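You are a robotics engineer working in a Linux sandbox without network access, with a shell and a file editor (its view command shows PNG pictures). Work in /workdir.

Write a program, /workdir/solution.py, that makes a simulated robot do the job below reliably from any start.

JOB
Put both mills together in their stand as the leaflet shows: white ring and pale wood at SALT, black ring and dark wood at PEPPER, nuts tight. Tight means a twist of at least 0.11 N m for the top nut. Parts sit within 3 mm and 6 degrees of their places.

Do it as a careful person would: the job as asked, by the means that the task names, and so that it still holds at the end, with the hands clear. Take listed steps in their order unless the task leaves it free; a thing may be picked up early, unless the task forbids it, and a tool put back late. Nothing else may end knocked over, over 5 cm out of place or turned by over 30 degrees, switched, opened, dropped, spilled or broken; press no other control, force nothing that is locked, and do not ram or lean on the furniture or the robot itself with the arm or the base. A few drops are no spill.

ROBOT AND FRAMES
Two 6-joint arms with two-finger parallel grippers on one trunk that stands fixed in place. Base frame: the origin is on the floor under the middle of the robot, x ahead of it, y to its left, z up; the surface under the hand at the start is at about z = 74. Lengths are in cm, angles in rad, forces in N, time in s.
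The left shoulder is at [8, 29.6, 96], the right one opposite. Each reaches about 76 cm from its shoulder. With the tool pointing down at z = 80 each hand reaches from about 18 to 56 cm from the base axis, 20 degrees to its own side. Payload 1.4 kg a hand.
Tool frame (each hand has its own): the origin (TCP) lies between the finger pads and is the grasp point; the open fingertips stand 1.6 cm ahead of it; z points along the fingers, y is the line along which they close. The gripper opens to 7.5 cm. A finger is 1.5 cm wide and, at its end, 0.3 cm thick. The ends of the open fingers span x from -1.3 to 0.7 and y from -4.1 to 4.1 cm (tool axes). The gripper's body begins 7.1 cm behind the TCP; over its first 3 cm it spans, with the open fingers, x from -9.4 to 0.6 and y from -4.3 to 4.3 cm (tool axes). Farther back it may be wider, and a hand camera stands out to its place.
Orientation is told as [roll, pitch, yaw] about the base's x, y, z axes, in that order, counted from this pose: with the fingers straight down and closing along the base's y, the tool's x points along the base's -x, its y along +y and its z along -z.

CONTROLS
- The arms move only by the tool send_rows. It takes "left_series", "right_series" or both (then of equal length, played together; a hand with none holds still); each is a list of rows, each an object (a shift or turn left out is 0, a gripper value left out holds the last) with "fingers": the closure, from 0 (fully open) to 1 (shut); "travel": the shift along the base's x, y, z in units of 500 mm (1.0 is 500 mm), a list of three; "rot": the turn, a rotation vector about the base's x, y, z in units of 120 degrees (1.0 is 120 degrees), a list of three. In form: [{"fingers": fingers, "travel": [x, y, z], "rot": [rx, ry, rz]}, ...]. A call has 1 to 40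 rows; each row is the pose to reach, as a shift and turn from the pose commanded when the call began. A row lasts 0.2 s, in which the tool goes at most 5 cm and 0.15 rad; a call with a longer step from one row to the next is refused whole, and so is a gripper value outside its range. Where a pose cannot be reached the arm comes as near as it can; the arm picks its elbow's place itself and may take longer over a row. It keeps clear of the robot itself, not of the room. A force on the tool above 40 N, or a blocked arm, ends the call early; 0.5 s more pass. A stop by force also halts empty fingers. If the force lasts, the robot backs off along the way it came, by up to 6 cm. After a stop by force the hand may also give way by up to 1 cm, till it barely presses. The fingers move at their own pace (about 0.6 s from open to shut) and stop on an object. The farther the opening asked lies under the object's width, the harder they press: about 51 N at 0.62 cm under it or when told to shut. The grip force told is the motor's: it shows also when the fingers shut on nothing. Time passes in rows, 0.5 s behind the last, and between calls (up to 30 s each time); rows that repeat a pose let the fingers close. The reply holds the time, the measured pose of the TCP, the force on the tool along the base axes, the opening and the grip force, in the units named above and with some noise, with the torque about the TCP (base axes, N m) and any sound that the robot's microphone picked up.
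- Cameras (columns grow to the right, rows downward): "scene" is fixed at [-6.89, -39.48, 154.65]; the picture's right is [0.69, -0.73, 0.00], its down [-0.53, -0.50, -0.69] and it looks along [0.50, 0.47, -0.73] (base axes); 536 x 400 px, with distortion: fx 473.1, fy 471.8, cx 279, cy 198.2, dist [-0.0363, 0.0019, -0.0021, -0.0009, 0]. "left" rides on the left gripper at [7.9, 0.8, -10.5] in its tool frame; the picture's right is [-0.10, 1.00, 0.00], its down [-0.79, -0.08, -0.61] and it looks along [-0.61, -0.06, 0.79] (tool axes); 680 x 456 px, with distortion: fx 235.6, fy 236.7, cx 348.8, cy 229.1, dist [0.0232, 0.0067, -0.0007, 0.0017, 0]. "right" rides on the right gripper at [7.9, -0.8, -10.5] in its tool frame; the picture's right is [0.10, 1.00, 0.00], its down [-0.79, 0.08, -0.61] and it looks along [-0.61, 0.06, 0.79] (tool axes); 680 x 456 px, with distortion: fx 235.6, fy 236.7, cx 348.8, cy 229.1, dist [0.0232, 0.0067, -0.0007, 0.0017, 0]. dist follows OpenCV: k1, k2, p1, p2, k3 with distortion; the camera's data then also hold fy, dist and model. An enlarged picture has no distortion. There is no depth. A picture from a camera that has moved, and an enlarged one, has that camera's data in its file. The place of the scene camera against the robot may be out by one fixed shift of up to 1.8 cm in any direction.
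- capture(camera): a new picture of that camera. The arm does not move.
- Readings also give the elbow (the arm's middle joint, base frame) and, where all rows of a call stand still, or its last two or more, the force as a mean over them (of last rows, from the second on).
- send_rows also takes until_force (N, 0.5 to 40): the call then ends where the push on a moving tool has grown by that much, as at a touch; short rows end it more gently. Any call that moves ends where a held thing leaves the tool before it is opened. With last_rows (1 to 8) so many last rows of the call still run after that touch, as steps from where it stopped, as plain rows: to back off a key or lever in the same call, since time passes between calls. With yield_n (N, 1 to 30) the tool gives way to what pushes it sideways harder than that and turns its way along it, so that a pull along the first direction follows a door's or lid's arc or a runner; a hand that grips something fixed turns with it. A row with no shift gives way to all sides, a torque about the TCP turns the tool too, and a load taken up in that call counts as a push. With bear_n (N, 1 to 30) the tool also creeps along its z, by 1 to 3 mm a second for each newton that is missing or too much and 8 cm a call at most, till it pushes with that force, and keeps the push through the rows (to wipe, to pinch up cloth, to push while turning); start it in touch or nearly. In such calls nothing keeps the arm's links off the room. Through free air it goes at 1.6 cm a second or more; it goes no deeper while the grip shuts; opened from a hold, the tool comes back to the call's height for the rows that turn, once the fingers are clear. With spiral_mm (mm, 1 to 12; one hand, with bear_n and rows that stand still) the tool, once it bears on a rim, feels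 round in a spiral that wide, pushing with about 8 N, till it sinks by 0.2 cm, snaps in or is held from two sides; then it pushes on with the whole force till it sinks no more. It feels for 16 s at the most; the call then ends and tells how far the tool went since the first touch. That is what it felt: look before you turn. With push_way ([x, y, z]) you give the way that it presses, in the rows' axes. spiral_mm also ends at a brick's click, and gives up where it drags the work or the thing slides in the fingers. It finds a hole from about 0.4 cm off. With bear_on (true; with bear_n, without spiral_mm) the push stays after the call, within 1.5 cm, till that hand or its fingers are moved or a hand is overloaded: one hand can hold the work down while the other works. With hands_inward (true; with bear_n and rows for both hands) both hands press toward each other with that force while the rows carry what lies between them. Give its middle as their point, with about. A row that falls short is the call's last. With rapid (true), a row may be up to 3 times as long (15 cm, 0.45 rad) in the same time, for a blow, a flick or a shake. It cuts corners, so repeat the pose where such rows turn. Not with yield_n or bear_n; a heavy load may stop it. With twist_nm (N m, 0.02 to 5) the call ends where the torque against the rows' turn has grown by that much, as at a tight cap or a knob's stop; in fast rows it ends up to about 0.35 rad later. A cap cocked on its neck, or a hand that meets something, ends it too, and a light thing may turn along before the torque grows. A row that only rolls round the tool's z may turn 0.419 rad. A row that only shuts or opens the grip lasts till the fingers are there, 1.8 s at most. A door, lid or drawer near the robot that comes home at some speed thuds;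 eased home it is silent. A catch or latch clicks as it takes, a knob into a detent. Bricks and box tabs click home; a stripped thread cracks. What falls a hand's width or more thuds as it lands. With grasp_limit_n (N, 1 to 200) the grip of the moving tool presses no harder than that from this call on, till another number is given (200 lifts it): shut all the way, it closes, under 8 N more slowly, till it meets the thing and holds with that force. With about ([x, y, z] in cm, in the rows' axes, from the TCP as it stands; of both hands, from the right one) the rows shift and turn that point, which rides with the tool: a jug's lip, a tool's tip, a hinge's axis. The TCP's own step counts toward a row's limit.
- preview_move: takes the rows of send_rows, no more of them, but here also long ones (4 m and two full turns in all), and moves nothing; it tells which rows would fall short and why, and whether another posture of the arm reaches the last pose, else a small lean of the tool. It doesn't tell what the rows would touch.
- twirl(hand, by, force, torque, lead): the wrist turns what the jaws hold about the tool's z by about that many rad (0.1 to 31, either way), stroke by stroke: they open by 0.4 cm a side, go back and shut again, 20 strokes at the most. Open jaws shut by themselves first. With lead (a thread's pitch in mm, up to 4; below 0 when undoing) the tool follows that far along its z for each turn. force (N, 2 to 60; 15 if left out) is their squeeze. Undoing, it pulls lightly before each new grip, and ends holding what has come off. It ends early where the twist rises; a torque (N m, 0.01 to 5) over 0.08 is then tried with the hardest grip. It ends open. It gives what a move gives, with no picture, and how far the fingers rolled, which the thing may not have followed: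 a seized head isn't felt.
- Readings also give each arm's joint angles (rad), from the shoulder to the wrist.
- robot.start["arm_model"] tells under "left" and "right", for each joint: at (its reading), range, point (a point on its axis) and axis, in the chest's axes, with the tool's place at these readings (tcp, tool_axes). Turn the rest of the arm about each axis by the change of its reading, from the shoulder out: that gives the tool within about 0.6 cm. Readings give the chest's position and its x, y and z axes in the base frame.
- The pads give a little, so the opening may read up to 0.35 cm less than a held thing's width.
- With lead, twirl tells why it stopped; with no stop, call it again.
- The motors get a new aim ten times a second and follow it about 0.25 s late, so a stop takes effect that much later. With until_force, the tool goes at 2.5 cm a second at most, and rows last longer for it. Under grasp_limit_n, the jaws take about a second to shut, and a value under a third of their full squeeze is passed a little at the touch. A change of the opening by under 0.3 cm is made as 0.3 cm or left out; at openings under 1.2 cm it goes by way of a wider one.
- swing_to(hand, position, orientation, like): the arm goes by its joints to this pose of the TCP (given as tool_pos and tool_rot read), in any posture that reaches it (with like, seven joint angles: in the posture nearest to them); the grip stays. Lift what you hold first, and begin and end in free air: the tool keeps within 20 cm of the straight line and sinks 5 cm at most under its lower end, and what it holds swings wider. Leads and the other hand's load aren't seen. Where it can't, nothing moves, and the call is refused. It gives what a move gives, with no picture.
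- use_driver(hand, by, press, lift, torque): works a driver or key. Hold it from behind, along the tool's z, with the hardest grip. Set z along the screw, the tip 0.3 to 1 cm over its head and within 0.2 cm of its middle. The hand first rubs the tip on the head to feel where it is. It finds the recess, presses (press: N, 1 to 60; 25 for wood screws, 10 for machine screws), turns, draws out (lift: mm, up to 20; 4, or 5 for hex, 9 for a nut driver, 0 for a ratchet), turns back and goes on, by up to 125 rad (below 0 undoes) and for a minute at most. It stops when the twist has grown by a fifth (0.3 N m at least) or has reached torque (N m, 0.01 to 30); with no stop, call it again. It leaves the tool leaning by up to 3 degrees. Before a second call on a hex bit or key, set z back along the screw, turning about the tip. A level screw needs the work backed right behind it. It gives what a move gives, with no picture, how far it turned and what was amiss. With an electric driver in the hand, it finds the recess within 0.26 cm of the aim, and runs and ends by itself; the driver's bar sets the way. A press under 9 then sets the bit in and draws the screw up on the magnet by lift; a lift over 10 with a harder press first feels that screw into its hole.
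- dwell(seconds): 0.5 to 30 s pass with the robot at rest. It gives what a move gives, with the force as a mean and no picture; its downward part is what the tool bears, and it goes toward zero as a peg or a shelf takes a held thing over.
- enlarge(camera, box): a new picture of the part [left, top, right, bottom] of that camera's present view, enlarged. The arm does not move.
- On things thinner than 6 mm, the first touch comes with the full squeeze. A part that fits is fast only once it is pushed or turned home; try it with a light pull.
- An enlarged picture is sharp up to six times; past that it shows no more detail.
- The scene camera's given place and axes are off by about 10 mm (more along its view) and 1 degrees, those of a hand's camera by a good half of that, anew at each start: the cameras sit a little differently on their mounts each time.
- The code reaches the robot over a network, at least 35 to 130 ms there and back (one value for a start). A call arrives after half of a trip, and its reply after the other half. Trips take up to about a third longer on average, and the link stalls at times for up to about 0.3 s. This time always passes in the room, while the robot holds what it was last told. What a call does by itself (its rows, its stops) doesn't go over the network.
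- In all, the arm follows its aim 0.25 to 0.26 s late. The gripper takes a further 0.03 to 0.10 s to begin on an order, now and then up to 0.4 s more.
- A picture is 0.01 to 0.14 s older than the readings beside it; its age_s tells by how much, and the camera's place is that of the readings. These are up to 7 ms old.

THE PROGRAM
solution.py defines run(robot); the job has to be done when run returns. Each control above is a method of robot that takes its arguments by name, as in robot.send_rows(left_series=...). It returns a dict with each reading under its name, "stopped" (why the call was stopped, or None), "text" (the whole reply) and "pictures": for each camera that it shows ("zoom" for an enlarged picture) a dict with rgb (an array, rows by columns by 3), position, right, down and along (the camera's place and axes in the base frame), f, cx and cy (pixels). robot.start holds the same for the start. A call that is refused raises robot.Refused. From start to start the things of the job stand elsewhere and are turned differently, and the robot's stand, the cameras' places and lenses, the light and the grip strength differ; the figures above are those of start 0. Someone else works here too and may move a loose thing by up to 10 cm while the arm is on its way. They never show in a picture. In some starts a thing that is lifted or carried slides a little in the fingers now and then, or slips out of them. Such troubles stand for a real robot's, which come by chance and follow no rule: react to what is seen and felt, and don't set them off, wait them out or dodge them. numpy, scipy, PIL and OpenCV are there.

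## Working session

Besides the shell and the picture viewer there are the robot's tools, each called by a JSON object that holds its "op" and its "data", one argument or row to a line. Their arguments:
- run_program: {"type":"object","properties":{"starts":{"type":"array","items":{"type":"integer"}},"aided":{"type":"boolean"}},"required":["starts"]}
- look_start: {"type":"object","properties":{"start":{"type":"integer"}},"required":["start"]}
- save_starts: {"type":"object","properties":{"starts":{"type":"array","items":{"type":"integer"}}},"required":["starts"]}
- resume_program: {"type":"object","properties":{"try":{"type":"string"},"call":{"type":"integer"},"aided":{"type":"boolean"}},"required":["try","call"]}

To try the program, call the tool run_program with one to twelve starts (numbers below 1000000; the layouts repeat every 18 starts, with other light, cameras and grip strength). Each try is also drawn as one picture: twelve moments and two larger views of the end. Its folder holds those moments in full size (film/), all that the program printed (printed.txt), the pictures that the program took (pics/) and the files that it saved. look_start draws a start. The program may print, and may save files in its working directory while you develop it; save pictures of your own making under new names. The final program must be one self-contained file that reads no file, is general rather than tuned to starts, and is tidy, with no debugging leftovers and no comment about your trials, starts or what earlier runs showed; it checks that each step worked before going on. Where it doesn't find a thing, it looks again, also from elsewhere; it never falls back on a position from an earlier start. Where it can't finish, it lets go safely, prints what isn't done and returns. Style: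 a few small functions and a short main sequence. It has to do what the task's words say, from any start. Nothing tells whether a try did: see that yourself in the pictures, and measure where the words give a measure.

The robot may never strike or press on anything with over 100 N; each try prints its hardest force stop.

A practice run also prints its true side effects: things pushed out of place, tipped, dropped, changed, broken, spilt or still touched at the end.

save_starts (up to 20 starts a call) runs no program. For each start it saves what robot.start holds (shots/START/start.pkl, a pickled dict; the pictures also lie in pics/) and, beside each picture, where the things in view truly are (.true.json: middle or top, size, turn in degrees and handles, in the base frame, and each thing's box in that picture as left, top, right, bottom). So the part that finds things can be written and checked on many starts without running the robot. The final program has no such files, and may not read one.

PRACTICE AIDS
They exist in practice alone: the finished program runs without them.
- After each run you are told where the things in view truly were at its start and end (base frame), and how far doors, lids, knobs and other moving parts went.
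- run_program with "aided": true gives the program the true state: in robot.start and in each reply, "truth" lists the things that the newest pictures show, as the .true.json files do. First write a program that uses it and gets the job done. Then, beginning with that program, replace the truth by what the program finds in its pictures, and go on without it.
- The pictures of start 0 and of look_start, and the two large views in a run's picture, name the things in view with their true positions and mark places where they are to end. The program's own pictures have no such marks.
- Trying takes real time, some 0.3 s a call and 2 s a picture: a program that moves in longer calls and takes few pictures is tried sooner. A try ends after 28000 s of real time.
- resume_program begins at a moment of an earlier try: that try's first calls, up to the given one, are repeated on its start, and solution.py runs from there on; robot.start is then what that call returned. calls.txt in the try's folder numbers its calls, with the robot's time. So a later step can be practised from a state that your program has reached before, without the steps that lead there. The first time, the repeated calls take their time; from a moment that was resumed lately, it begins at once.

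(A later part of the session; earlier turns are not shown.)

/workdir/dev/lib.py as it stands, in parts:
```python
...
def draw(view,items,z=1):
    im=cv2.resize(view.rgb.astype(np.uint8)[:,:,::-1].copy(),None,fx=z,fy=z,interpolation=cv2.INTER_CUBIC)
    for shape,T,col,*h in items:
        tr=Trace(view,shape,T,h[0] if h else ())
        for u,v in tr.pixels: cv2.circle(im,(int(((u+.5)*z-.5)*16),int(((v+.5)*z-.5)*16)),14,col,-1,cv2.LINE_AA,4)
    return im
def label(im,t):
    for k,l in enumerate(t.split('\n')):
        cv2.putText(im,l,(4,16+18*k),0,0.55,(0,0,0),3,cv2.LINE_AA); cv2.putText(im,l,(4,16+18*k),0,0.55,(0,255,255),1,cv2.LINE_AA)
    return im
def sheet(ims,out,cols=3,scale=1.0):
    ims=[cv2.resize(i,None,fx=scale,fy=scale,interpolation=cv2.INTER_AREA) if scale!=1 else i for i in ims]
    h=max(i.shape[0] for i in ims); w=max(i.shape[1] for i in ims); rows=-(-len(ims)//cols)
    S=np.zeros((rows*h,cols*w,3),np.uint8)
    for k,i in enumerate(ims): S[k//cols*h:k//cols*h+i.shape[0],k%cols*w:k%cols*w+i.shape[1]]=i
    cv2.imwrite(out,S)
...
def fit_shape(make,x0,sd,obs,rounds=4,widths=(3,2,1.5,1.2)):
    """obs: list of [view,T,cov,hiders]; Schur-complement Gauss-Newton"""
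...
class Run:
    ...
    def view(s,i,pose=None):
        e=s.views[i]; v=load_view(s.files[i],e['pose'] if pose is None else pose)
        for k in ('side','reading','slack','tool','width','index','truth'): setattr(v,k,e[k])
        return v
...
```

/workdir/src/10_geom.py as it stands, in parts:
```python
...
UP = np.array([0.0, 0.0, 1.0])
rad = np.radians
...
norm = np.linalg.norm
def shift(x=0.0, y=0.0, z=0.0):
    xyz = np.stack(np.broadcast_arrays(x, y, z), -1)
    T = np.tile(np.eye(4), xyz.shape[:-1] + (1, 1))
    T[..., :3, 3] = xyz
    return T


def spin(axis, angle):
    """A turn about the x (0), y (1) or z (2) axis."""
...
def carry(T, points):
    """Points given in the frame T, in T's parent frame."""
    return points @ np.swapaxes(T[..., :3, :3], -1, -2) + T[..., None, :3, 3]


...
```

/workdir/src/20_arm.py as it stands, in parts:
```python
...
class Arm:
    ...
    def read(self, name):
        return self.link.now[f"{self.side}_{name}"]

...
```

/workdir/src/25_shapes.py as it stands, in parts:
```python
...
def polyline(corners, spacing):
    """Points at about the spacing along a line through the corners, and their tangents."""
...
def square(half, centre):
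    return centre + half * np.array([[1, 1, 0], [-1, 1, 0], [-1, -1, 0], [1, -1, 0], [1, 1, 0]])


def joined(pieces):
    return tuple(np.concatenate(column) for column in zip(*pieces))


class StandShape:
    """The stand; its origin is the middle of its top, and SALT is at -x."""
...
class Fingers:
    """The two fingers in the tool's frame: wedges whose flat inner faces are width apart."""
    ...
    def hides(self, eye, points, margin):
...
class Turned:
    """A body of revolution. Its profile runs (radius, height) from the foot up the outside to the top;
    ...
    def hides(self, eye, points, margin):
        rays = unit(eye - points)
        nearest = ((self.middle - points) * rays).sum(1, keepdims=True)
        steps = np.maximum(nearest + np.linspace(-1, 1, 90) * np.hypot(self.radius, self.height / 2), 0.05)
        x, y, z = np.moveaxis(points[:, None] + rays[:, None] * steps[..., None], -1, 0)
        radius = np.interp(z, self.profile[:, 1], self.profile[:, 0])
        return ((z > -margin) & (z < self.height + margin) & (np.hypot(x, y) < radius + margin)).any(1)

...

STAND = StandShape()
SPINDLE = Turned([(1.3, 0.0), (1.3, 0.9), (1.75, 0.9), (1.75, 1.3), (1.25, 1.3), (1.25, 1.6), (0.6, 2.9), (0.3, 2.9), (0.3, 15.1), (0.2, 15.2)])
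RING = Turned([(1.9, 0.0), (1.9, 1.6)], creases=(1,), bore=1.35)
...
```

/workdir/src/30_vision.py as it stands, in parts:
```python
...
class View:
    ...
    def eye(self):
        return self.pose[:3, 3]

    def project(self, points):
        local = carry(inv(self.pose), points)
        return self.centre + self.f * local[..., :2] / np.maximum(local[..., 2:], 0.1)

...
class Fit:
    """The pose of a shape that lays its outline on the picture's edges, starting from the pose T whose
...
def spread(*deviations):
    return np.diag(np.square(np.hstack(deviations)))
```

View /workdir/tmp/a.png

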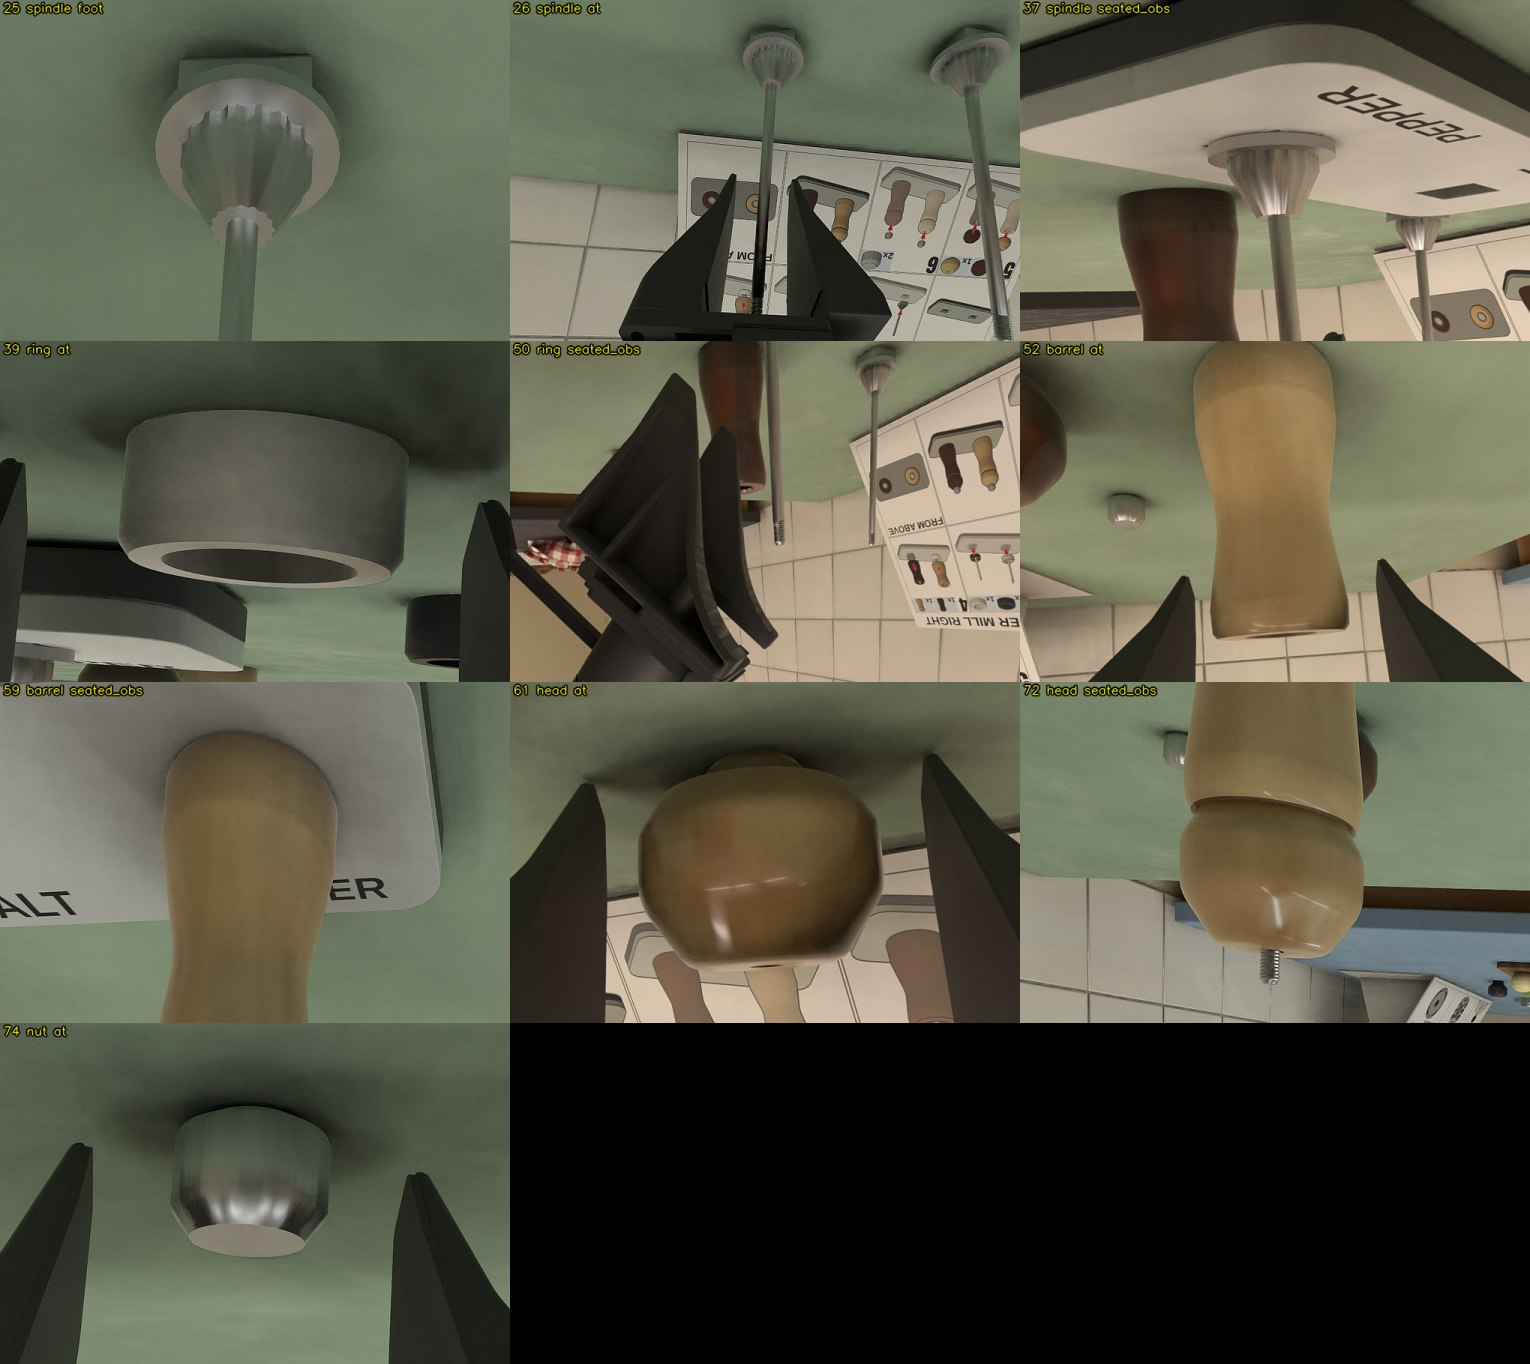

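```bash
cd /workdir && cat > dev/t_v.py <<'E'
exec(open('/workdir/dev/lib.py').read())
r=Run('010_start8'); ims=[]
for i,e in r.views.items():
    if e.get('tag') in ('hover','own','obs') :
        ims.append(label(r.view(i).rgb.astype(np.uint8)[:,:,::-1].copy(),f"{i} {e['part']} {e['tag']}"))
sheet(ims[:15],'tmp/a.png',3,0.7)
E
python3 dev/t_v.py
```

```text
(no output)
```

View /workdir/tmp/a.png

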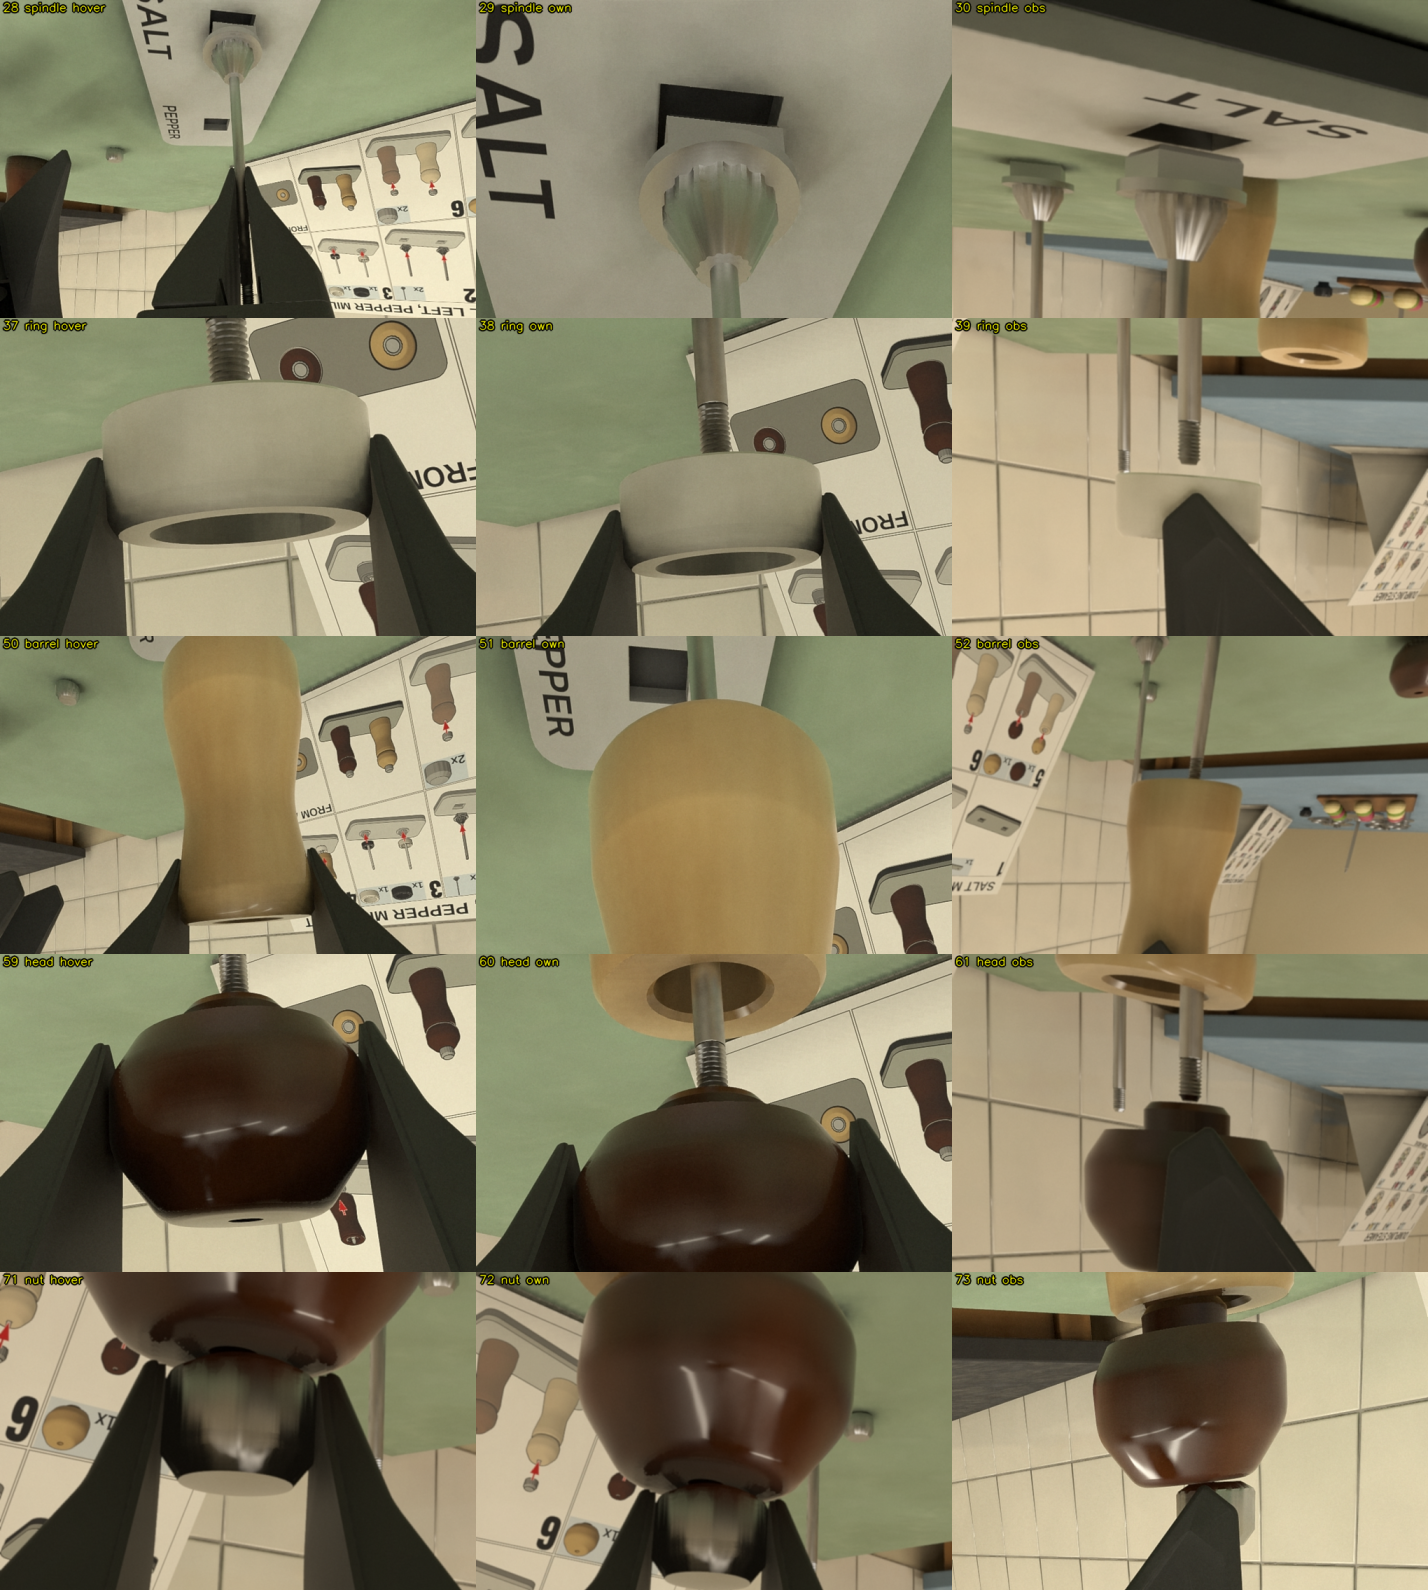

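```bash
cd /workdir && grep -E "barrel|head" runs/010_start8/log.txt | cut -c18-170 | head -44; grep -E "released|left " runs/010_start5/log.txt | cut -c18-120;  grep socket runs/010_start5/log.txt
```

```text
] PLAN barrel left [54.4 25.9 74. ] [ 45.    -4.84 -28.15] 76.4
] pre          barrel truth [54.4, 25.9, 78.9] z [74.0, 83.8] yaw 109.0 tilt 0
] at           barrel truth [54.4, 25.9, 78.9] z [74.0, 83.8] yaw 109.0 tilt 0 | tcp [54.15 25.84 82.47] F [-2.0, 0.4, 1.6] T [0.03, -0.03, -0.03] w 7.42
] gripped      barrel truth [54.4, 25.7, 78.9] z [74.0, 83.8] yaw 109.0 tilt 0 | tcp [54.35 25.8  82.65] F [-2.0, 0.6, 0.9] T [0.01, 0.01, 0.01] w 4.9 g 
] lifted       barrel truth [53.6, 25.8, 79.5] z [74.4, 84.5] yaw 109.0 tilt 2 | tcp [53.67 25.84 83.4 ] F [-1.3, 0.3, -2.7] T [0.02, -0.06, -0.01] w 4.9
] hover        barrel truth [50.3, 6.1, 95.5] z [90.6, 100.4] yaw 86.0 tilt 0 | tcp [50.06  6.32 99.35] F [0.0, 0.2, 0.0] T [-0.02, 0.0, 0.02] w 4.9 g 25
] entered      barrel truth [50.1, 6.2, 94.9] z [90.0, 99.8] yaw 86.0 tilt 1 | tcp [49.93  6.41 98.79] F [1.4, -1.5, 0.9] T [0.06, 0.06, 0.0] w 4.9 g 26.
] near         barrel truth [50.3, 6.1, 82.8] z [77.8, 87.8] yaw 85.0 tilt 2 | tcp [50.33  6.28 86.58] F [2.0, -2.6, 1.6] T [0.01, 0.14, 0.04] w 4.86 g 3
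] down         barrel truth [50.8, 5.8, 82.8] z [77.5, 88.0] yaw 85.0 tilt 6 | tcp [51.03  5.83 86.35] F [-1.9, 0.9, 4.2] T [0.08, 0.09, 0.01] w 4.86 g 3
] released     barrel truth [50.5, 6.1, 82.7] z [77.6, 87.8] yaw 85.0 tilt 4 | tcp [50.57  6.07 85.47] F [-1.5, -0.5, 1.1] T [-0.01, -0.09, 0.0] w 7.46 g
] left         barrel truth [50.5, 6.1, 82.7] z [77.6, 87.8] yaw 85.0 tilt 4 | tcp [46.86  8.11 87.73] F [1.8, -2.6, -0.6] T [-0.06, -0.06, 0.0] w 7.46 g
] PLAN head left [43.  37.1 74. ] [ 38.    10.86 -28.15] 85.6
] pre          head truth [43.0, 37.1, 76.2] z [74.0, 78.4] yaw 151.0 tilt 0
] at           head truth [43.0, 37.1, 76.2] z [74.0, 78.4] yaw 151.0 tilt 0 | tcp [42.3  37.03 76.3 ] F [0.1, 0.3, 1.6] T [0.0, 0.01, 0.02] w 7.46 g 0.0
] gripped      head truth [43.0, 37.1, 76.2] z [74.0, 78.4] yaw 151.0 tilt 0 | tcp [42.21 37.01 76.23] F [-0.4, -0.4, 0.6] T [0.04, 0.02, 0.05] w 5.06 g 
] lifted       head truth [42.3, 37.0, 77.8] z [75.5, 80.1] yaw 151.0 tilt 1 | tcp [41.51 36.96 77.95] F [0.8, -0.3, -3.2] T [0.01, -0.06, 0.03] w 5.06 g
] hover        head truth [50.0, 6.3, 92.7] z [90.5, 94.9] yaw 112.0 tilt 0 | tcp [49.16  6.81 92.87] F [-2.1, 1.3, -1.1] T [0.0, 0.0, 0.0] w 5.06 g 16.7
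]    mill      barrel truth [50.5, 6.1, 82.7] z [77.6, 87.8] yaw 85.0 tilt 4
] entered      head truth [50.3, 6.1, 92.6] z [90.3, 94.9] yaw 111.0 tilt 1 | tcp [49.43  6.61 92.71] F [0.1, -1.1, 1.3] T [0.04, 0.02, 0.03] w 5.06 g 16
] again        head truth [50.3, 6.1, 92.6] z [90.3, 94.9] yaw 111.0 tilt 1 | tcp [49.43  6.63 92.72] F [-1.0, -0.2, 0.2] T [0.03, -0.02, 0.0] w 5.06 g 1
] entered      head truth [50.2, 6.3, 92.6] z [90.3, 94.9] yaw 112.0 tilt 2 | tcp [49.43  6.87 92.77] F [1.9, -2.0, 0.6] T [0.05, 0.05, 0.02] w 5.06 g 16
] again        head truth [50.1, 6.4, 92.6] z [90.3, 94.9] yaw 111.0 tilt 1 | tcp [49.34  6.94 92.79] F [4.9, -1.6, 0.2] T [0.03, 0.02, -0.01] w 5.06 g 1
] entered      head truth [50.1, 6.4, 92.6] z [90.3, 94.9] yaw 112.0 tilt 1 | tcp [49.28  6.88 92.71] F [-2.2, 0.0, -1.0] T [-0.07, -0.01, -0.06] w 5.06 
] again        head truth [49.9, 6.5, 92.6] z [90.3, 94.8] yaw 111.0 tilt 1 | tcp [49.05  7.03 92.71] F [-4.0, 1.4, -1.7] T [-0.03, -0.05, 0.0] w 5.06 g 
] entered      head truth [49.9, 6.4, 92.0] z [89.8, 94.2] yaw 112.0 tilt 1 | tcp [49.11  6.93 92.13] F [-3.4, 2.2, -0.2] T [0.02, -0.07, 0.06] w 5.06 g 
] near         head truth [50.6, 5.9, 90.0] z [87.8, 92.2] yaw 111.0 tilt 0 | tcp [49.73  6.38 89.97] F [-1.7, -0.2, 3.7] T [0.09, 0.06, -0.05] w 5.02 g 
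] down         head truth [51.4, 5.4, 90.0] z [87.3, 92.6] yaw 108.0 tilt 7 | tcp [50.53  5.9  89.71] F [-2.6, 1.7, 7.3] T [0.01, 0.11, -0.02] w 4.99 g 1
] released     head truth [50.6, 5.9, 89.9] z [87.3, 92.5] yaw 110.0 tilt 6 | tcp [48.98  6.85 86.84] F [-0.6, 0.9, -0.1] T [-0.04, -0.03, -0.02] w 7.49 
] left         head truth [50.0, 6.4, 89.9] z [87.5, 92.3] yaw 110.0 tilt 3 | tcp [45.79  8.6  90.07] F [3.3, -1.5, -0.1] T [-0.09, -0.05, 0.01] w 7.49 g
]    mill      barrel truth [50.5, 6.1, 82.7] z [77.6, 87.8] yaw 85.0 tilt 4
]    mill      barrel truth [50.4, 6.1, 82.7] z [77.6, 87.8] yaw 84.0 tilt 3
]    mill      head truth [49.9, 6.4, 89.9] z [87.5, 92.2] yaw 108.0 tilt 3
]    mill      barrel truth [41.8, 1.2, 77.7] z [72.7, 82.7] yaw 136.0 tilt 106
]    mill      head truth [34.2, 13.4, 76.2] z [74.0, 78.4] yaw 78.0 tilt 0
] released     spindle truth [40.6, 6.7, 82.8] z [75.2, 90.4] yaw -103.0 tilt 0 | tcp [40.47  6.54 84.7
] left         spindle truth [40.6, 6.7, 82.8] z [75.2, 90.4] yaw -103.0 tilt 0 | tcp [39.13  3.71 88.1
] released     ring truth [40.6, 6.6, 77.1] z [76.3, 77.9] yaw -90.0 tilt 0 | tcp [40.11  6.15 81.99] F
] left         ring truth [40.6, 6.6, 77.1] z [76.3, 77.9] yaw -90.0 tilt 0 | tcp [37.71  3.61 85.25] F
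] PLAN barrel left [49.9 39.6 74. ] [ 45.    12.34 -33.99] 76.4
] released     barrel truth [40.7, 6.7, 80.9] z [76.0, 85.8] yaw -178.0 tilt 0 | tcp [40.88  6.66 84.87
] left         barrel truth [40.7, 6.7, 80.9] z [76.0, 85.8] yaw -178.0 tilt 0 | tcp [37.93  8.58 88.54
] PLAN head left [64.7  8.9 74. ] [ 38.   -19.77 -33.99] 85.6
] STOPPED send_rows stopped in row 15 (left hand): the force on the tool changed by as much as was aske
] released     head truth [40.3, 6.7, 87.2] z [85.0, 89.5] yaw -113.0 tilt 1 | tcp [43.26  4.97 91.17] 
] left         head truth [40.4, 6.7, 87.2] z [85.0, 89.4] yaw -113.0 tilt 0 | tcp [39.87  7.26 94.61] 
[  54 p 24  104.0] socket [40.5   6.74 76.  ]
```

```bash
cd /workdir && cat > dev/t_v.py <<'E'
exec(open('/workdir/dev/lib.py').read())
ims=[]
for st in (0,2,5,8):
    r=Run(f'010_start{st}')
    for i in (25,30):
        v=r.view(i); T=r.views[i]['at']; c=v.project(carry(T,np.array([[0,0,1.2]])))[0].astype(int); s=v.f/norm(v.eye-T[:3,3]); h=int(2.6*s)
        im=v.rgb.astype(np.uint8)[:,:,::-1]; im=cv2.copyMakeBorder(im,300,300,300,300,0)[c[1]+300-h:c[1]+300+h,c[0]+300-h:c[0]+300+h]
        im=cv2.resize(im,(400,400),interpolation=cv2.INTER_CUBIC); im=np.clip((im.astype(float)-np.median(im))*2+128,0,255).astype(np.uint8)
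        ims.append(im[::-1,::-1].copy())
sheet(ims[::2]+ims[1::2],'tmp/a.png',4)
E
python3 dev/t_v.py
```

```text
(no output)
```

View /workdir/tmp/a.png

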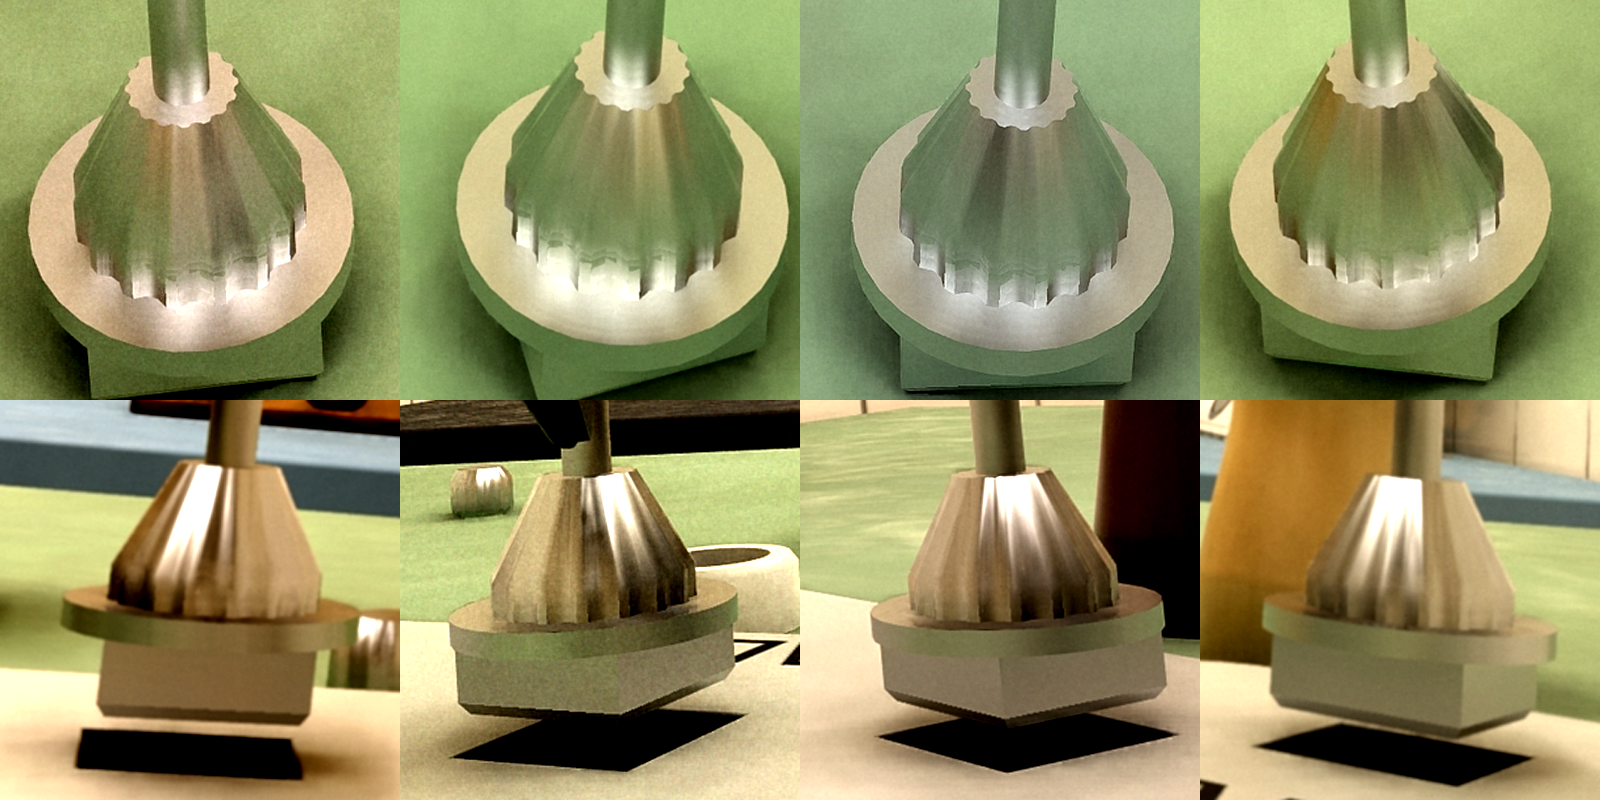

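```bash
cd /workdir && python3 - <<'E'
s=open('src/25_shapes.py').read()
a=s.index("STAND = StandShape()")
s=s[:a]+'''class Spindle(Turned):
    """A turned rod, burr and flange on a square foot, which takes the place of the profile's first piece."""

    def __init__(self, profile, creases, half, chamfer):
        super().__init__(profile, creases)
        self.half, self.chamfer, self.flange = half, chamfer, self.profile[1, 1]

    def foot_edges(self, eye, spacing):
        corners = square(self.half, UP * self.chamfer)
        facing = (corners[:-1] + corners[1:])[:, :2] @ eye[:2] > 2 * self.half ** 2 + 0.3 * norm(eye[:2])
        lines = [corners[k:k + 2] for k in range(4) if facing[k]]
        lines += [[corners[k], [*corners[k, :2], self.flange]] for k in range(4) if facing[k] != facing[k - 1]]
        points, tangents = joined([polyline(line, spacing) for line in lines or [corners]])
        keep = ~self.hides(eye, points, 0.0)
        return points[keep], tangents[keep], np.zeros((keep.sum(), 3))

    def edges(self, eye, spacing):
        turned = super().edges(eye, spacing)
        keep = turned[0][:, 2] > self.flange - 0.01
        return joined([[column[keep] for column in turned], self.foot_edges(eye, spacing)])


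'''+s[a:]
s=s.replace("SPINDLE = Turned([(1.3, 0.0), (1.3, 0.9), (1.75, 0.9), (1.75, 1.3), (1.25, 1.3), (1.25, 1.6), (0.6, 2.9), (0.3, 2.9), (0.3, 15.1), (0.2, 15.2)])",
"SPINDLE = Spindle([(1.0, 0.0), (1.0, 0.8), (1.75, 0.8), (1.75, 1.1), (1.25, 1.1), (1.25, 1.4), (0.6, 2.7), (0.3, 2.7), (0.3, 15.1), (0.2, 15.2)], (3,), 1.2, 0.12)")
open('src/25_shapes.py','w').write(s)
E
cat > dev/t_fit.py <<'E'
exec(open('/workdir/dev/lib.py').read())
np.set_printoptions(precision=3)
RUNS=[Run(f'010_start{st}') for st in (0,2,5,8)]
def tpose(e,name):
    c=[t for t in e['truth'] if name in t['name']]
    if not c: return None
    t=min(c,key=lambda t:norm(np.array(t['centre'][:2])-e['at'][:2,3])); return t
def collect(name,shape,tags):
    obs=[]
    for r in RUNS:
        for i,e in r.views.items():
            if e.get('part')!=name or e.get('tag') not in tags: continue
            v=r.view(i); T=e['at'].copy(); hid=[(Fingers(v.width),v.tool)]; t=tpose(e,name)
            if t is None or t['tilt']>3: continue
            if e['tag'] in ('pre','at','foot'):
                T=shift(*t['centre'][:2],74)@spin(2,rad(t['yaw'])); cov=spread(.06,.06,.04,.003,.003,.015)
            else:
                T[:3,3]+=np.array(t['centre'])-carry(T,shape.middle[None])[0]; cov=spread(.08,.08,.08,.015,.015,.02)
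                if 'worker' in e: hid.append((Fingers(e['worker'][1]),e['worker'][0]))
            f=Fit(v,shape,T,cov*4,hid); obs.append([v,T,cov,hid,f.quality,f"{r.d[-1]} {i} {e['tag']}"])
    return obs
M={
'spindle':(lambda x:Spindle([(1.0,0),(1.0,x[0]),(x[1],x[0]),(x[1],x[2]),(x[3],x[2]),(x[3],x[4]),(x[5],x[6]),(x[7],x[6]),(x[7],15.1),(0.2,15.2)],(3,),x[8],x[9]),[.8,1.75,1.1,1.25,1.4,.6,2.7,.3,1.2,.12],[.1,.01]+[.1]*8,('foot','own','obs','at')),
'ring':(lambda x:Turned([(x[0]-x[1],0),(x[0],x[2]),(x[0],1.6-x[3]),(x[0]-x[4],1.6)],(3,),x[5]),[1.9,.08,.08,.1,.1,1.35],[.01,.05,.05,.05,.05,.1],('pre','at','lifted','hover','own','obs')),
'barrel':(lambda x:Turned([(x[0],0),(x[1],x[2]),(x[1],x[3]),(x[4],x[5]),(x[6],x[7]),(x[8],x[9]),(x[10],x[11]),(x[12],x[13]),(x[14],9.8)],(),x[15]),[2.55,2.7,.15,1.8,2.35,3.8,2.15,5.7,2.3,7.5,2.5,9.0,2.45,9.6,2.3,1.3],[.1,.01,.1,.3,.1,.3,.1,.3,.1,.3,.1,.3,.1,.2,.1,.1],('pre','at','lifted','hover','own','obs')),
'head':(lambda x:Turned([(x[0],0),(x[1],x[2]),(x[1],x[3]),(x[4],x[3]),(x[5],x[6]),(x[7],x[8]),(x[9],x[10]),(x[11],4.4)],(),x[12]),[1.0,1.15,.15,.8,2.1,2.55,1.6,2.6,2.5,2.3,3.4,1.5,.35],[.1,.1,.1,.1,.2,.1,.3,.02,.3,.2,.3,.2,.05],('pre','at','lifted','hover','own','obs')),
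'nut':(lambda x:Turned([(x[0],0),(x[1],x[2]),(x[1],x[3]),(x[4],1.8)],(3,)),[.95,1.08,.12,1.3,.83],[.1,.02,.1,.2,.1],('pre','at','lifted','hover')),
}
for name in sys.argv[1:]:
    make,x0,sd,tags=M[name]; obs=collect(name,make(x0),tags); print(name,len(obs),np.round([o[4] for o in obs],2))
    x=fit_shape(make,x0,sd,obs,widths=(6,4,3,2,1.5)); sh=make(x)
    fits=[Fit(o[0],sh,o[1],o[2],o[3]) for o in obs]; print(np.round([f.quality for f in fits],2)); print(np.round(sh.profile,3).tolist())
    sheet([label(draw(o[0],[(sh,f.pose,(0,0,255),o[3])]),o[5]) for o,f in list(zip(obs,fits))[-6:]],f'tmp/fit_{name}.png',3,0.75)
E
(python3 dev/t_fit.py spindle ring nut > tmp/f1.txt 2>&1 &) ; python3 dev/t_fit.py barrel head; sleep 5; cat tmp/f1.txt
```

```text
barrel 24 [0.82 0.74 0.64 0.68 0.95 0.73 0.85 0.77 0.73 0.72 0.96 0.94 0.82 0.77 0.79 0.64 0.94 0.96 0.79 0.75 0.78 0.75 0.96 0.78]
w 6 med 0.732 [2.519, 2.688, 0.198, 2.018, 2.296, 4.131, 2.074, 5.667, 2.352, 7.951, 2.468, 8.934, 2.421, 9.63, 2.288, 1.273]
w 4 med 0.347 [2.543, 2.693, 0.188, 2.036, 2.209, 4.609, 2.08, 5.681, 2.27, 7.204, 2.482, 8.804, 2.44, 9.61, 2.29, 1.318]
w 3 med 0.279 [2.577, 2.696, 0.179, 2.02, 2.173, 4.825, 2.092, 5.711, 2.179, 6.503, 2.491, 8.779, 2.444, 9.602, 2.293, 1.324]
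w 2 med 0.201 [2.579, 2.694, 0.211, 2.025, 2.156, 4.917, 2.095, 5.704, 2.159, 6.386, 2.489, 8.769, 2.444, 9.595, 2.29, 1.325]
w 1.5 med 0.158 [2.573, 2.692, 0.226, 2.03, 2.15, 4.947, 2.095, 5.697, 2.149, 6.325, 2.49, 8.784, 2.442, 9.597, 2.292, 1.326]
sd [0.004, 0.001, 0.004, 0.007, 0.002, 0.012, 0.002, 0.025, 0.008, 0.063, 0.003, 0.025, 0.005, 0.013, 0.005, 0.003]
[0.96 0.94 0.94 0.78 0.96 0.89 0.96 0.93 0.94 0.93 0.96 0.97 0.95 0.94 0.95 0.92 0.97 0.98 0.91 0.92 0.96 0.94 0.95 0.96]
[[2.573, 0.0], [2.692, 0.226], [2.692, 2.03], [2.15, 4.947], [2.095, 5.697], [2.149, 6.325], [2.49, 8.784], [2.442, 9.597], [2.292, 9.8]]
head 24 [0.78 0.79 0.7  0.75 0.97 0.75 0.72 0.74 0.7  0.69 0.92 0.83 0.6  0.67 0.67 0.75 0.82 0.78 0.72 0.68 0.64 0.75 0.85 0.75]
w 6 med 1.398 [0.98, 1.14, 0.167, 0.8, 2.106, 2.552, 1.578, 2.591, 2.553, 2.313, 3.423, 1.521, 0.341]
w 4 med 0.799 [0.963, 1.126, 0.174, 0.807, 2.114, 2.557, 1.587, 2.595, 2.608, 2.329, 3.419, 1.527, 0.337]
w 3 med 0.633 [0.955, 1.12, 0.183, 0.813, 2.116, 2.566, 1.595, 2.601, 2.656, 2.335, 3.42, 1.527, 0.334]
w 2 med 0.448 [0.954, 1.116, 0.187, 0.814, 2.117, 2.573, 1.597, 2.603, 2.691, 2.336, 3.424, 1.521, 0.336]
w 1.5 med 0.327 [0.95, 1.111, 0.185, 0.813, 2.113, 2.577, 1.597, 2.601, 2.734, 2.33, 3.433, 1.512, 0.335]
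sd [0.002, 0.002, 0.004, 0.001, 0.001, 0.002, 0.004, 0.001, 0.007, 0.003, 0.005, 0.002, 0.002]
[0.87 0.82 0.81 0.87 0.96 0.92 0.84 0.79 0.88 0.84 0.96 0.93 0.77 0.4  0.81 0.86 0.93 0.94 0.8  0.76 0.85 0.83 0.93 0.88]
[[0.95, 0.0], [1.111, 0.185], [1.111, 0.813], [2.113, 0.813], [2.577, 1.597], [2.601, 2.734], [2.33, 3.433], [1.512, 4.4]]
spindle 16 [0.77 0.92 0.76 0.81 0.79 0.89 0.74 0.87 0.81 0.9  0.8  0.84 0.79 0.9  0.73 0.75]
w 6 med 1.728 [0.827, 1.748, 1.141, 1.239, 1.455, 0.608, 2.716, 0.29, 1.201, 0.139]
w 4 med 0.423 [0.827, 1.749, 1.136, 1.244, 1.478, 0.608, 2.717, 0.297, 1.206, 0.128]
w 3 med 0.263 [0.822, 1.75, 1.13, 1.245, 1.502, 0.609, 2.713, 0.298, 1.206, 0.122]
w 2 med 0.21 [0.825, 1.749, 1.133, 1.246, 1.52, 0.607, 2.717, 0.298, 1.206, 0.125]
w 1.5 med 0.181 [0.822, 1.749, 1.129, 1.248, 1.517, 0.603, 2.719, 0.298, 1.206, 0.121]
sd [0.006, 0.001, 0.006, 0.001, 0.007, 0.002, 0.006, 0.001, 0.001, 0.007]
[0.88 0.92 0.81 0.85 0.88 0.89 0.78 0.88 0.88 0.9  0.84 0.87 0.84 0.92 0.74 0.78]
[[1.0, 0.0], [1.0, 0.822], [1.749, 0.822], [1.749, 1.129], [1.248, 1.129], [1.248, 1.517], [0.603, 2.719], [0.298, 2.719], [0.298, 15.1], [0.2, 15.2]]
ring 24 [0.77 0.84 0.9  0.86 0.85 0.77 0.75 0.79 0.88 0.88 0.85 0.75 0.76 0.84 0.87 0.81 0.81 0.78 0.76 0.83 0.88 0.87 0.88 0.73]
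w 6 med 1.158 [1.902, 0.069, 0.045, 0.132, 0.124, 1.333]
w 4 med 0.359 [1.909, 0.083, 0.035, 0.175, 0.144, 1.32]
w 3 med 0.142 [1.906, 0.114, 0.041, 0.204, 0.149, 1.315]
w 2 med 0.117 [1.903, 0.124, 0.043, 0.206, 0.15, 1.313]
w 1.5 med 0.107 [1.902, 0.129, 0.044, 0.205, 0.15, 1.312]
sd [0.001, 0.003, 0.001, 0.002, 0.001, 0.001]
[0.98 0.97 0.75 0.97 0.95 0.83 0.93 0.96 0.97 0.96 0.95 0.94 0.98 0.98 0.94 0.87 0.87 0.71 0.97 0.79 0.94 0.96 0.91 0.8 ]
[[1.772, 0.0], [1.902, 0.044], [1.902, 1.395], [1.752, 1.6]]
nut 16 [0.7  0.72 0.69 0.69 0.7  0.7  0.63 0.65 0.64 0.63 0.62 0.7  0.57 0.6  0.69 0.72]
w 6 med 2.151 [0.882, 1.076, 0.156, 1.335, 0.824]
w 4 med 1.064 [0.827, 1.07, 0.183, 1.337, 0.817]
w 3 med 0.782 [0.806, 1.071, 0.193, 1.329, 0.812]
w 2 med 0.61 [0.792, 1.071, 0.199, 1.328, 0.809]
w 1.5 med 0.482 [0.784, 1.073, 0.202, 1.325, 0.807]
sd [0.004, 0.001, 0.002, 0.004, 0.001]
[0.67 0.7  0.67 0.72 0.67 0.73 0.65 0.65 0.69 0.65 0.67 0.71 0.63 0.61 0.68 0.69]
[[0.784, 0.0], [1.073, 0.202], [1.073, 1.325], [0.807, 1.8]]
```

```bash
cd /workdir && python3 - <<'E'
import cv2,numpy as np
a=cv2.imread('tmp/fit_nut.png'); b=cv2.imread('tmp/fit_head.png'); cv2.imwrite('tmp/a.png',np.vstack([a,b]))
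E
```

```text
(no output)
```

View /workdir/tmp/a.png

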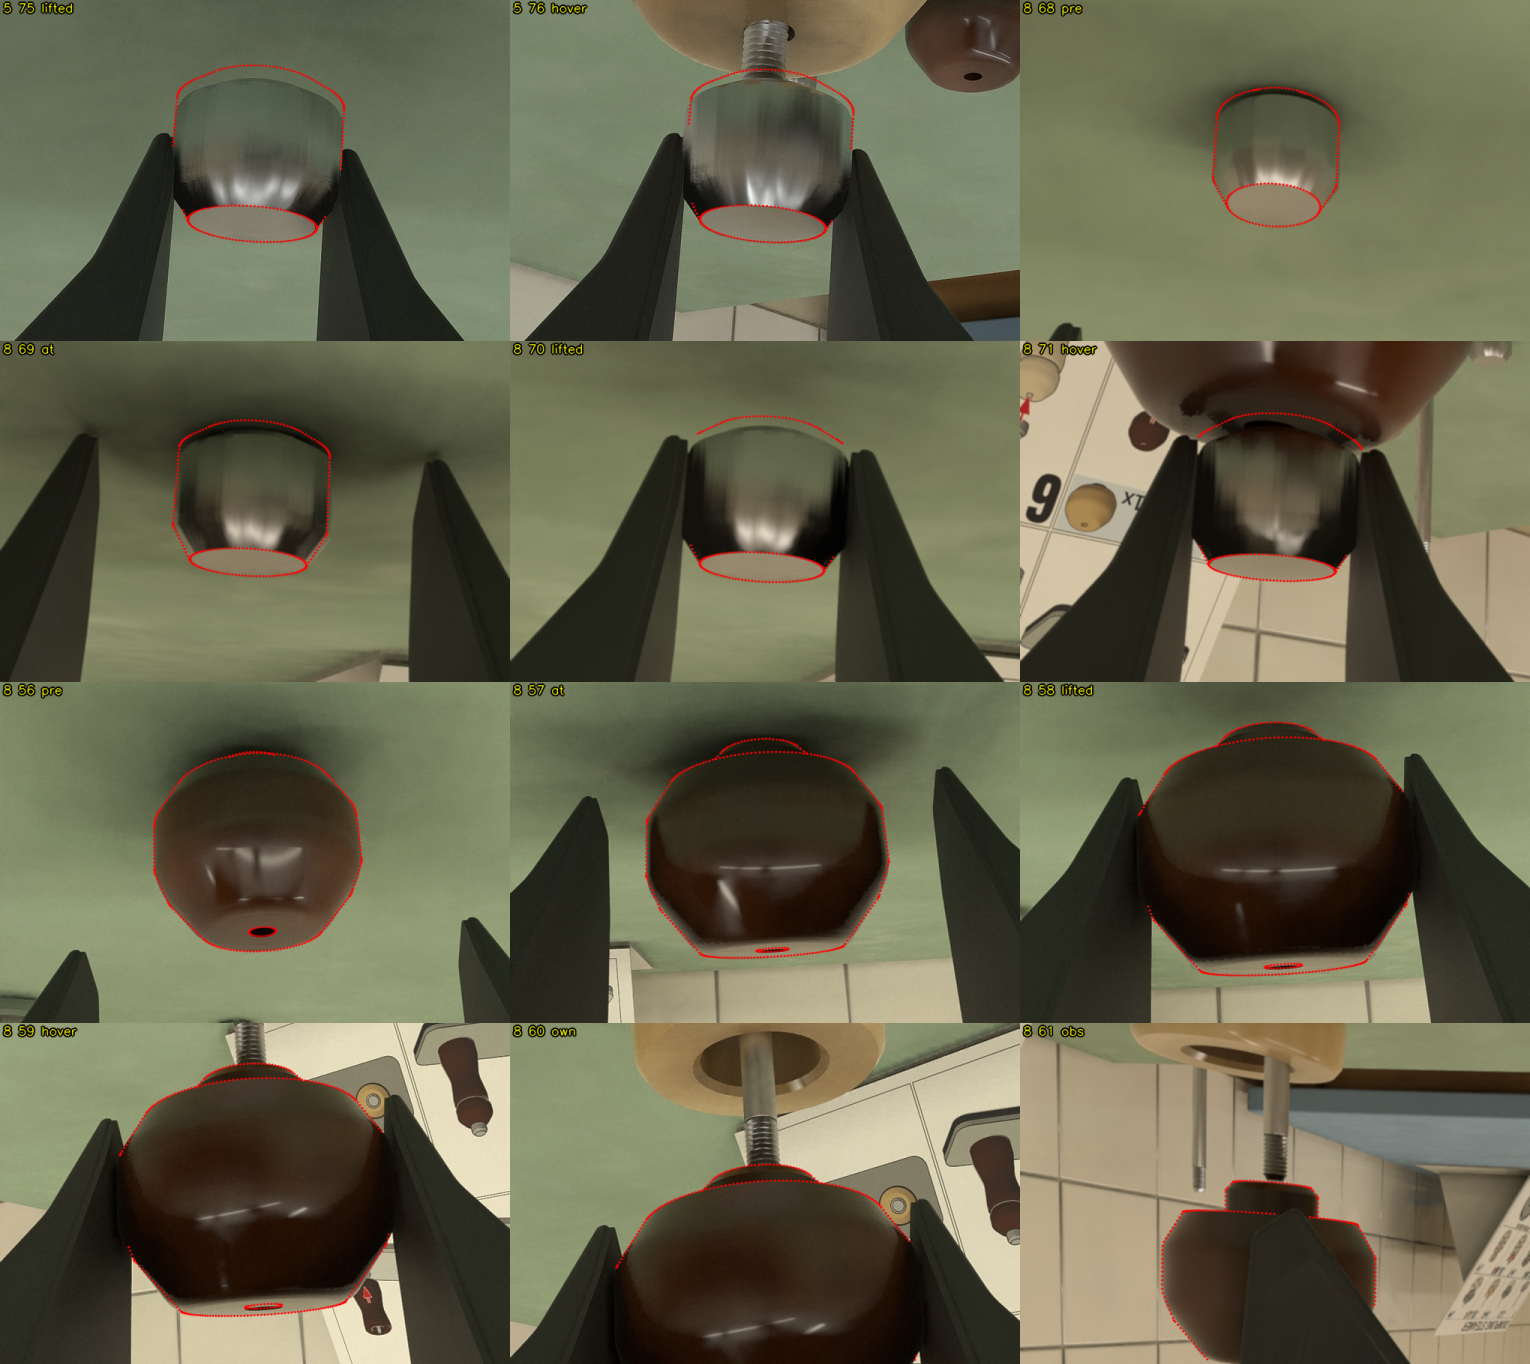

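```bash
cd /workdir && cat > dev/t_v.py <<'E'
exec(open('/workdir/dev/lib.py').read())
ims=[]
for st in (0,2,5,8):
    r=Run(f'010_start{st}')
    for i,e in r.views.items():
      if e.get('part')=='nut' and e['tag'] in('obs','obs_in'):
        v=r.view(i); T=r.views[i]['at']; c=v.project(carry(T,np.array([[0,0,0.3]])))[0].astype(int); s=v.f/norm(v.eye-T[:3,3]); h=int(1.9*s)
        im=v.rgb.astype(np.uint8)[:,:,::-1]; im=cv2.copyMakeBorder(im,300,300,300,300,0)[c[1]+300-h:c[1]+300+h,c[0]+300-h:c[0]+300+h]
        im=cv2.resize(im,(380,380),interpolation=cv2.INTER_CUBIC)
        ims.append(im[::-1,::-1].copy())
sheet(ims[::2]+ims[1::2],'tmp/a.png',4)
print([t for t in e['truth'] if 'nut' in t['name']])
E
python3 dev/t_v.py; grep -h -A12 '"top nut"' shots/0/pics/000_scene.true.json | tr -d ' \n' | head -c 400
```

```text
[{'name': 'top nut', 'centre': [70.5, 38.7, 74.9], 'size': [2.2, 2.1, 1.8], 'yaw': -10.0, 'tilt': 0, 'foot_top_z': [74.0, 75.8]}, {'name': 'top nut', 'centre': [56.9, 3.3, 77.0], 'size': [2.2, 2.1, 1.8], 'yaw': -104.0, 'tilt': 90, 'foot_top_z': [75.7, 78.4]}]
{"time_s":0.0,"things":[{"name":"millstand","centre":[53.9,17.4,75.0],"size":[22.4,10.4,2.0],"yaw":95.0,"tilt":0,"foot_top_z":[74.0,76.0],"box":[229,141,322,205]},{"name":"millspindle","centre":[34.2,9.6,81.6],"size":[3.5,3.5,15.2],"yaw":-161.0,"tilt":0,"foot_top_z":[74.0,89.2],"box":[230,188,247,243]},{"name":"grindingring","centre":[32.5,-3.5,74.8],"size":[3.8,3.8,1.6],"yaw":-136.0,"tilt":0,"foo
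```

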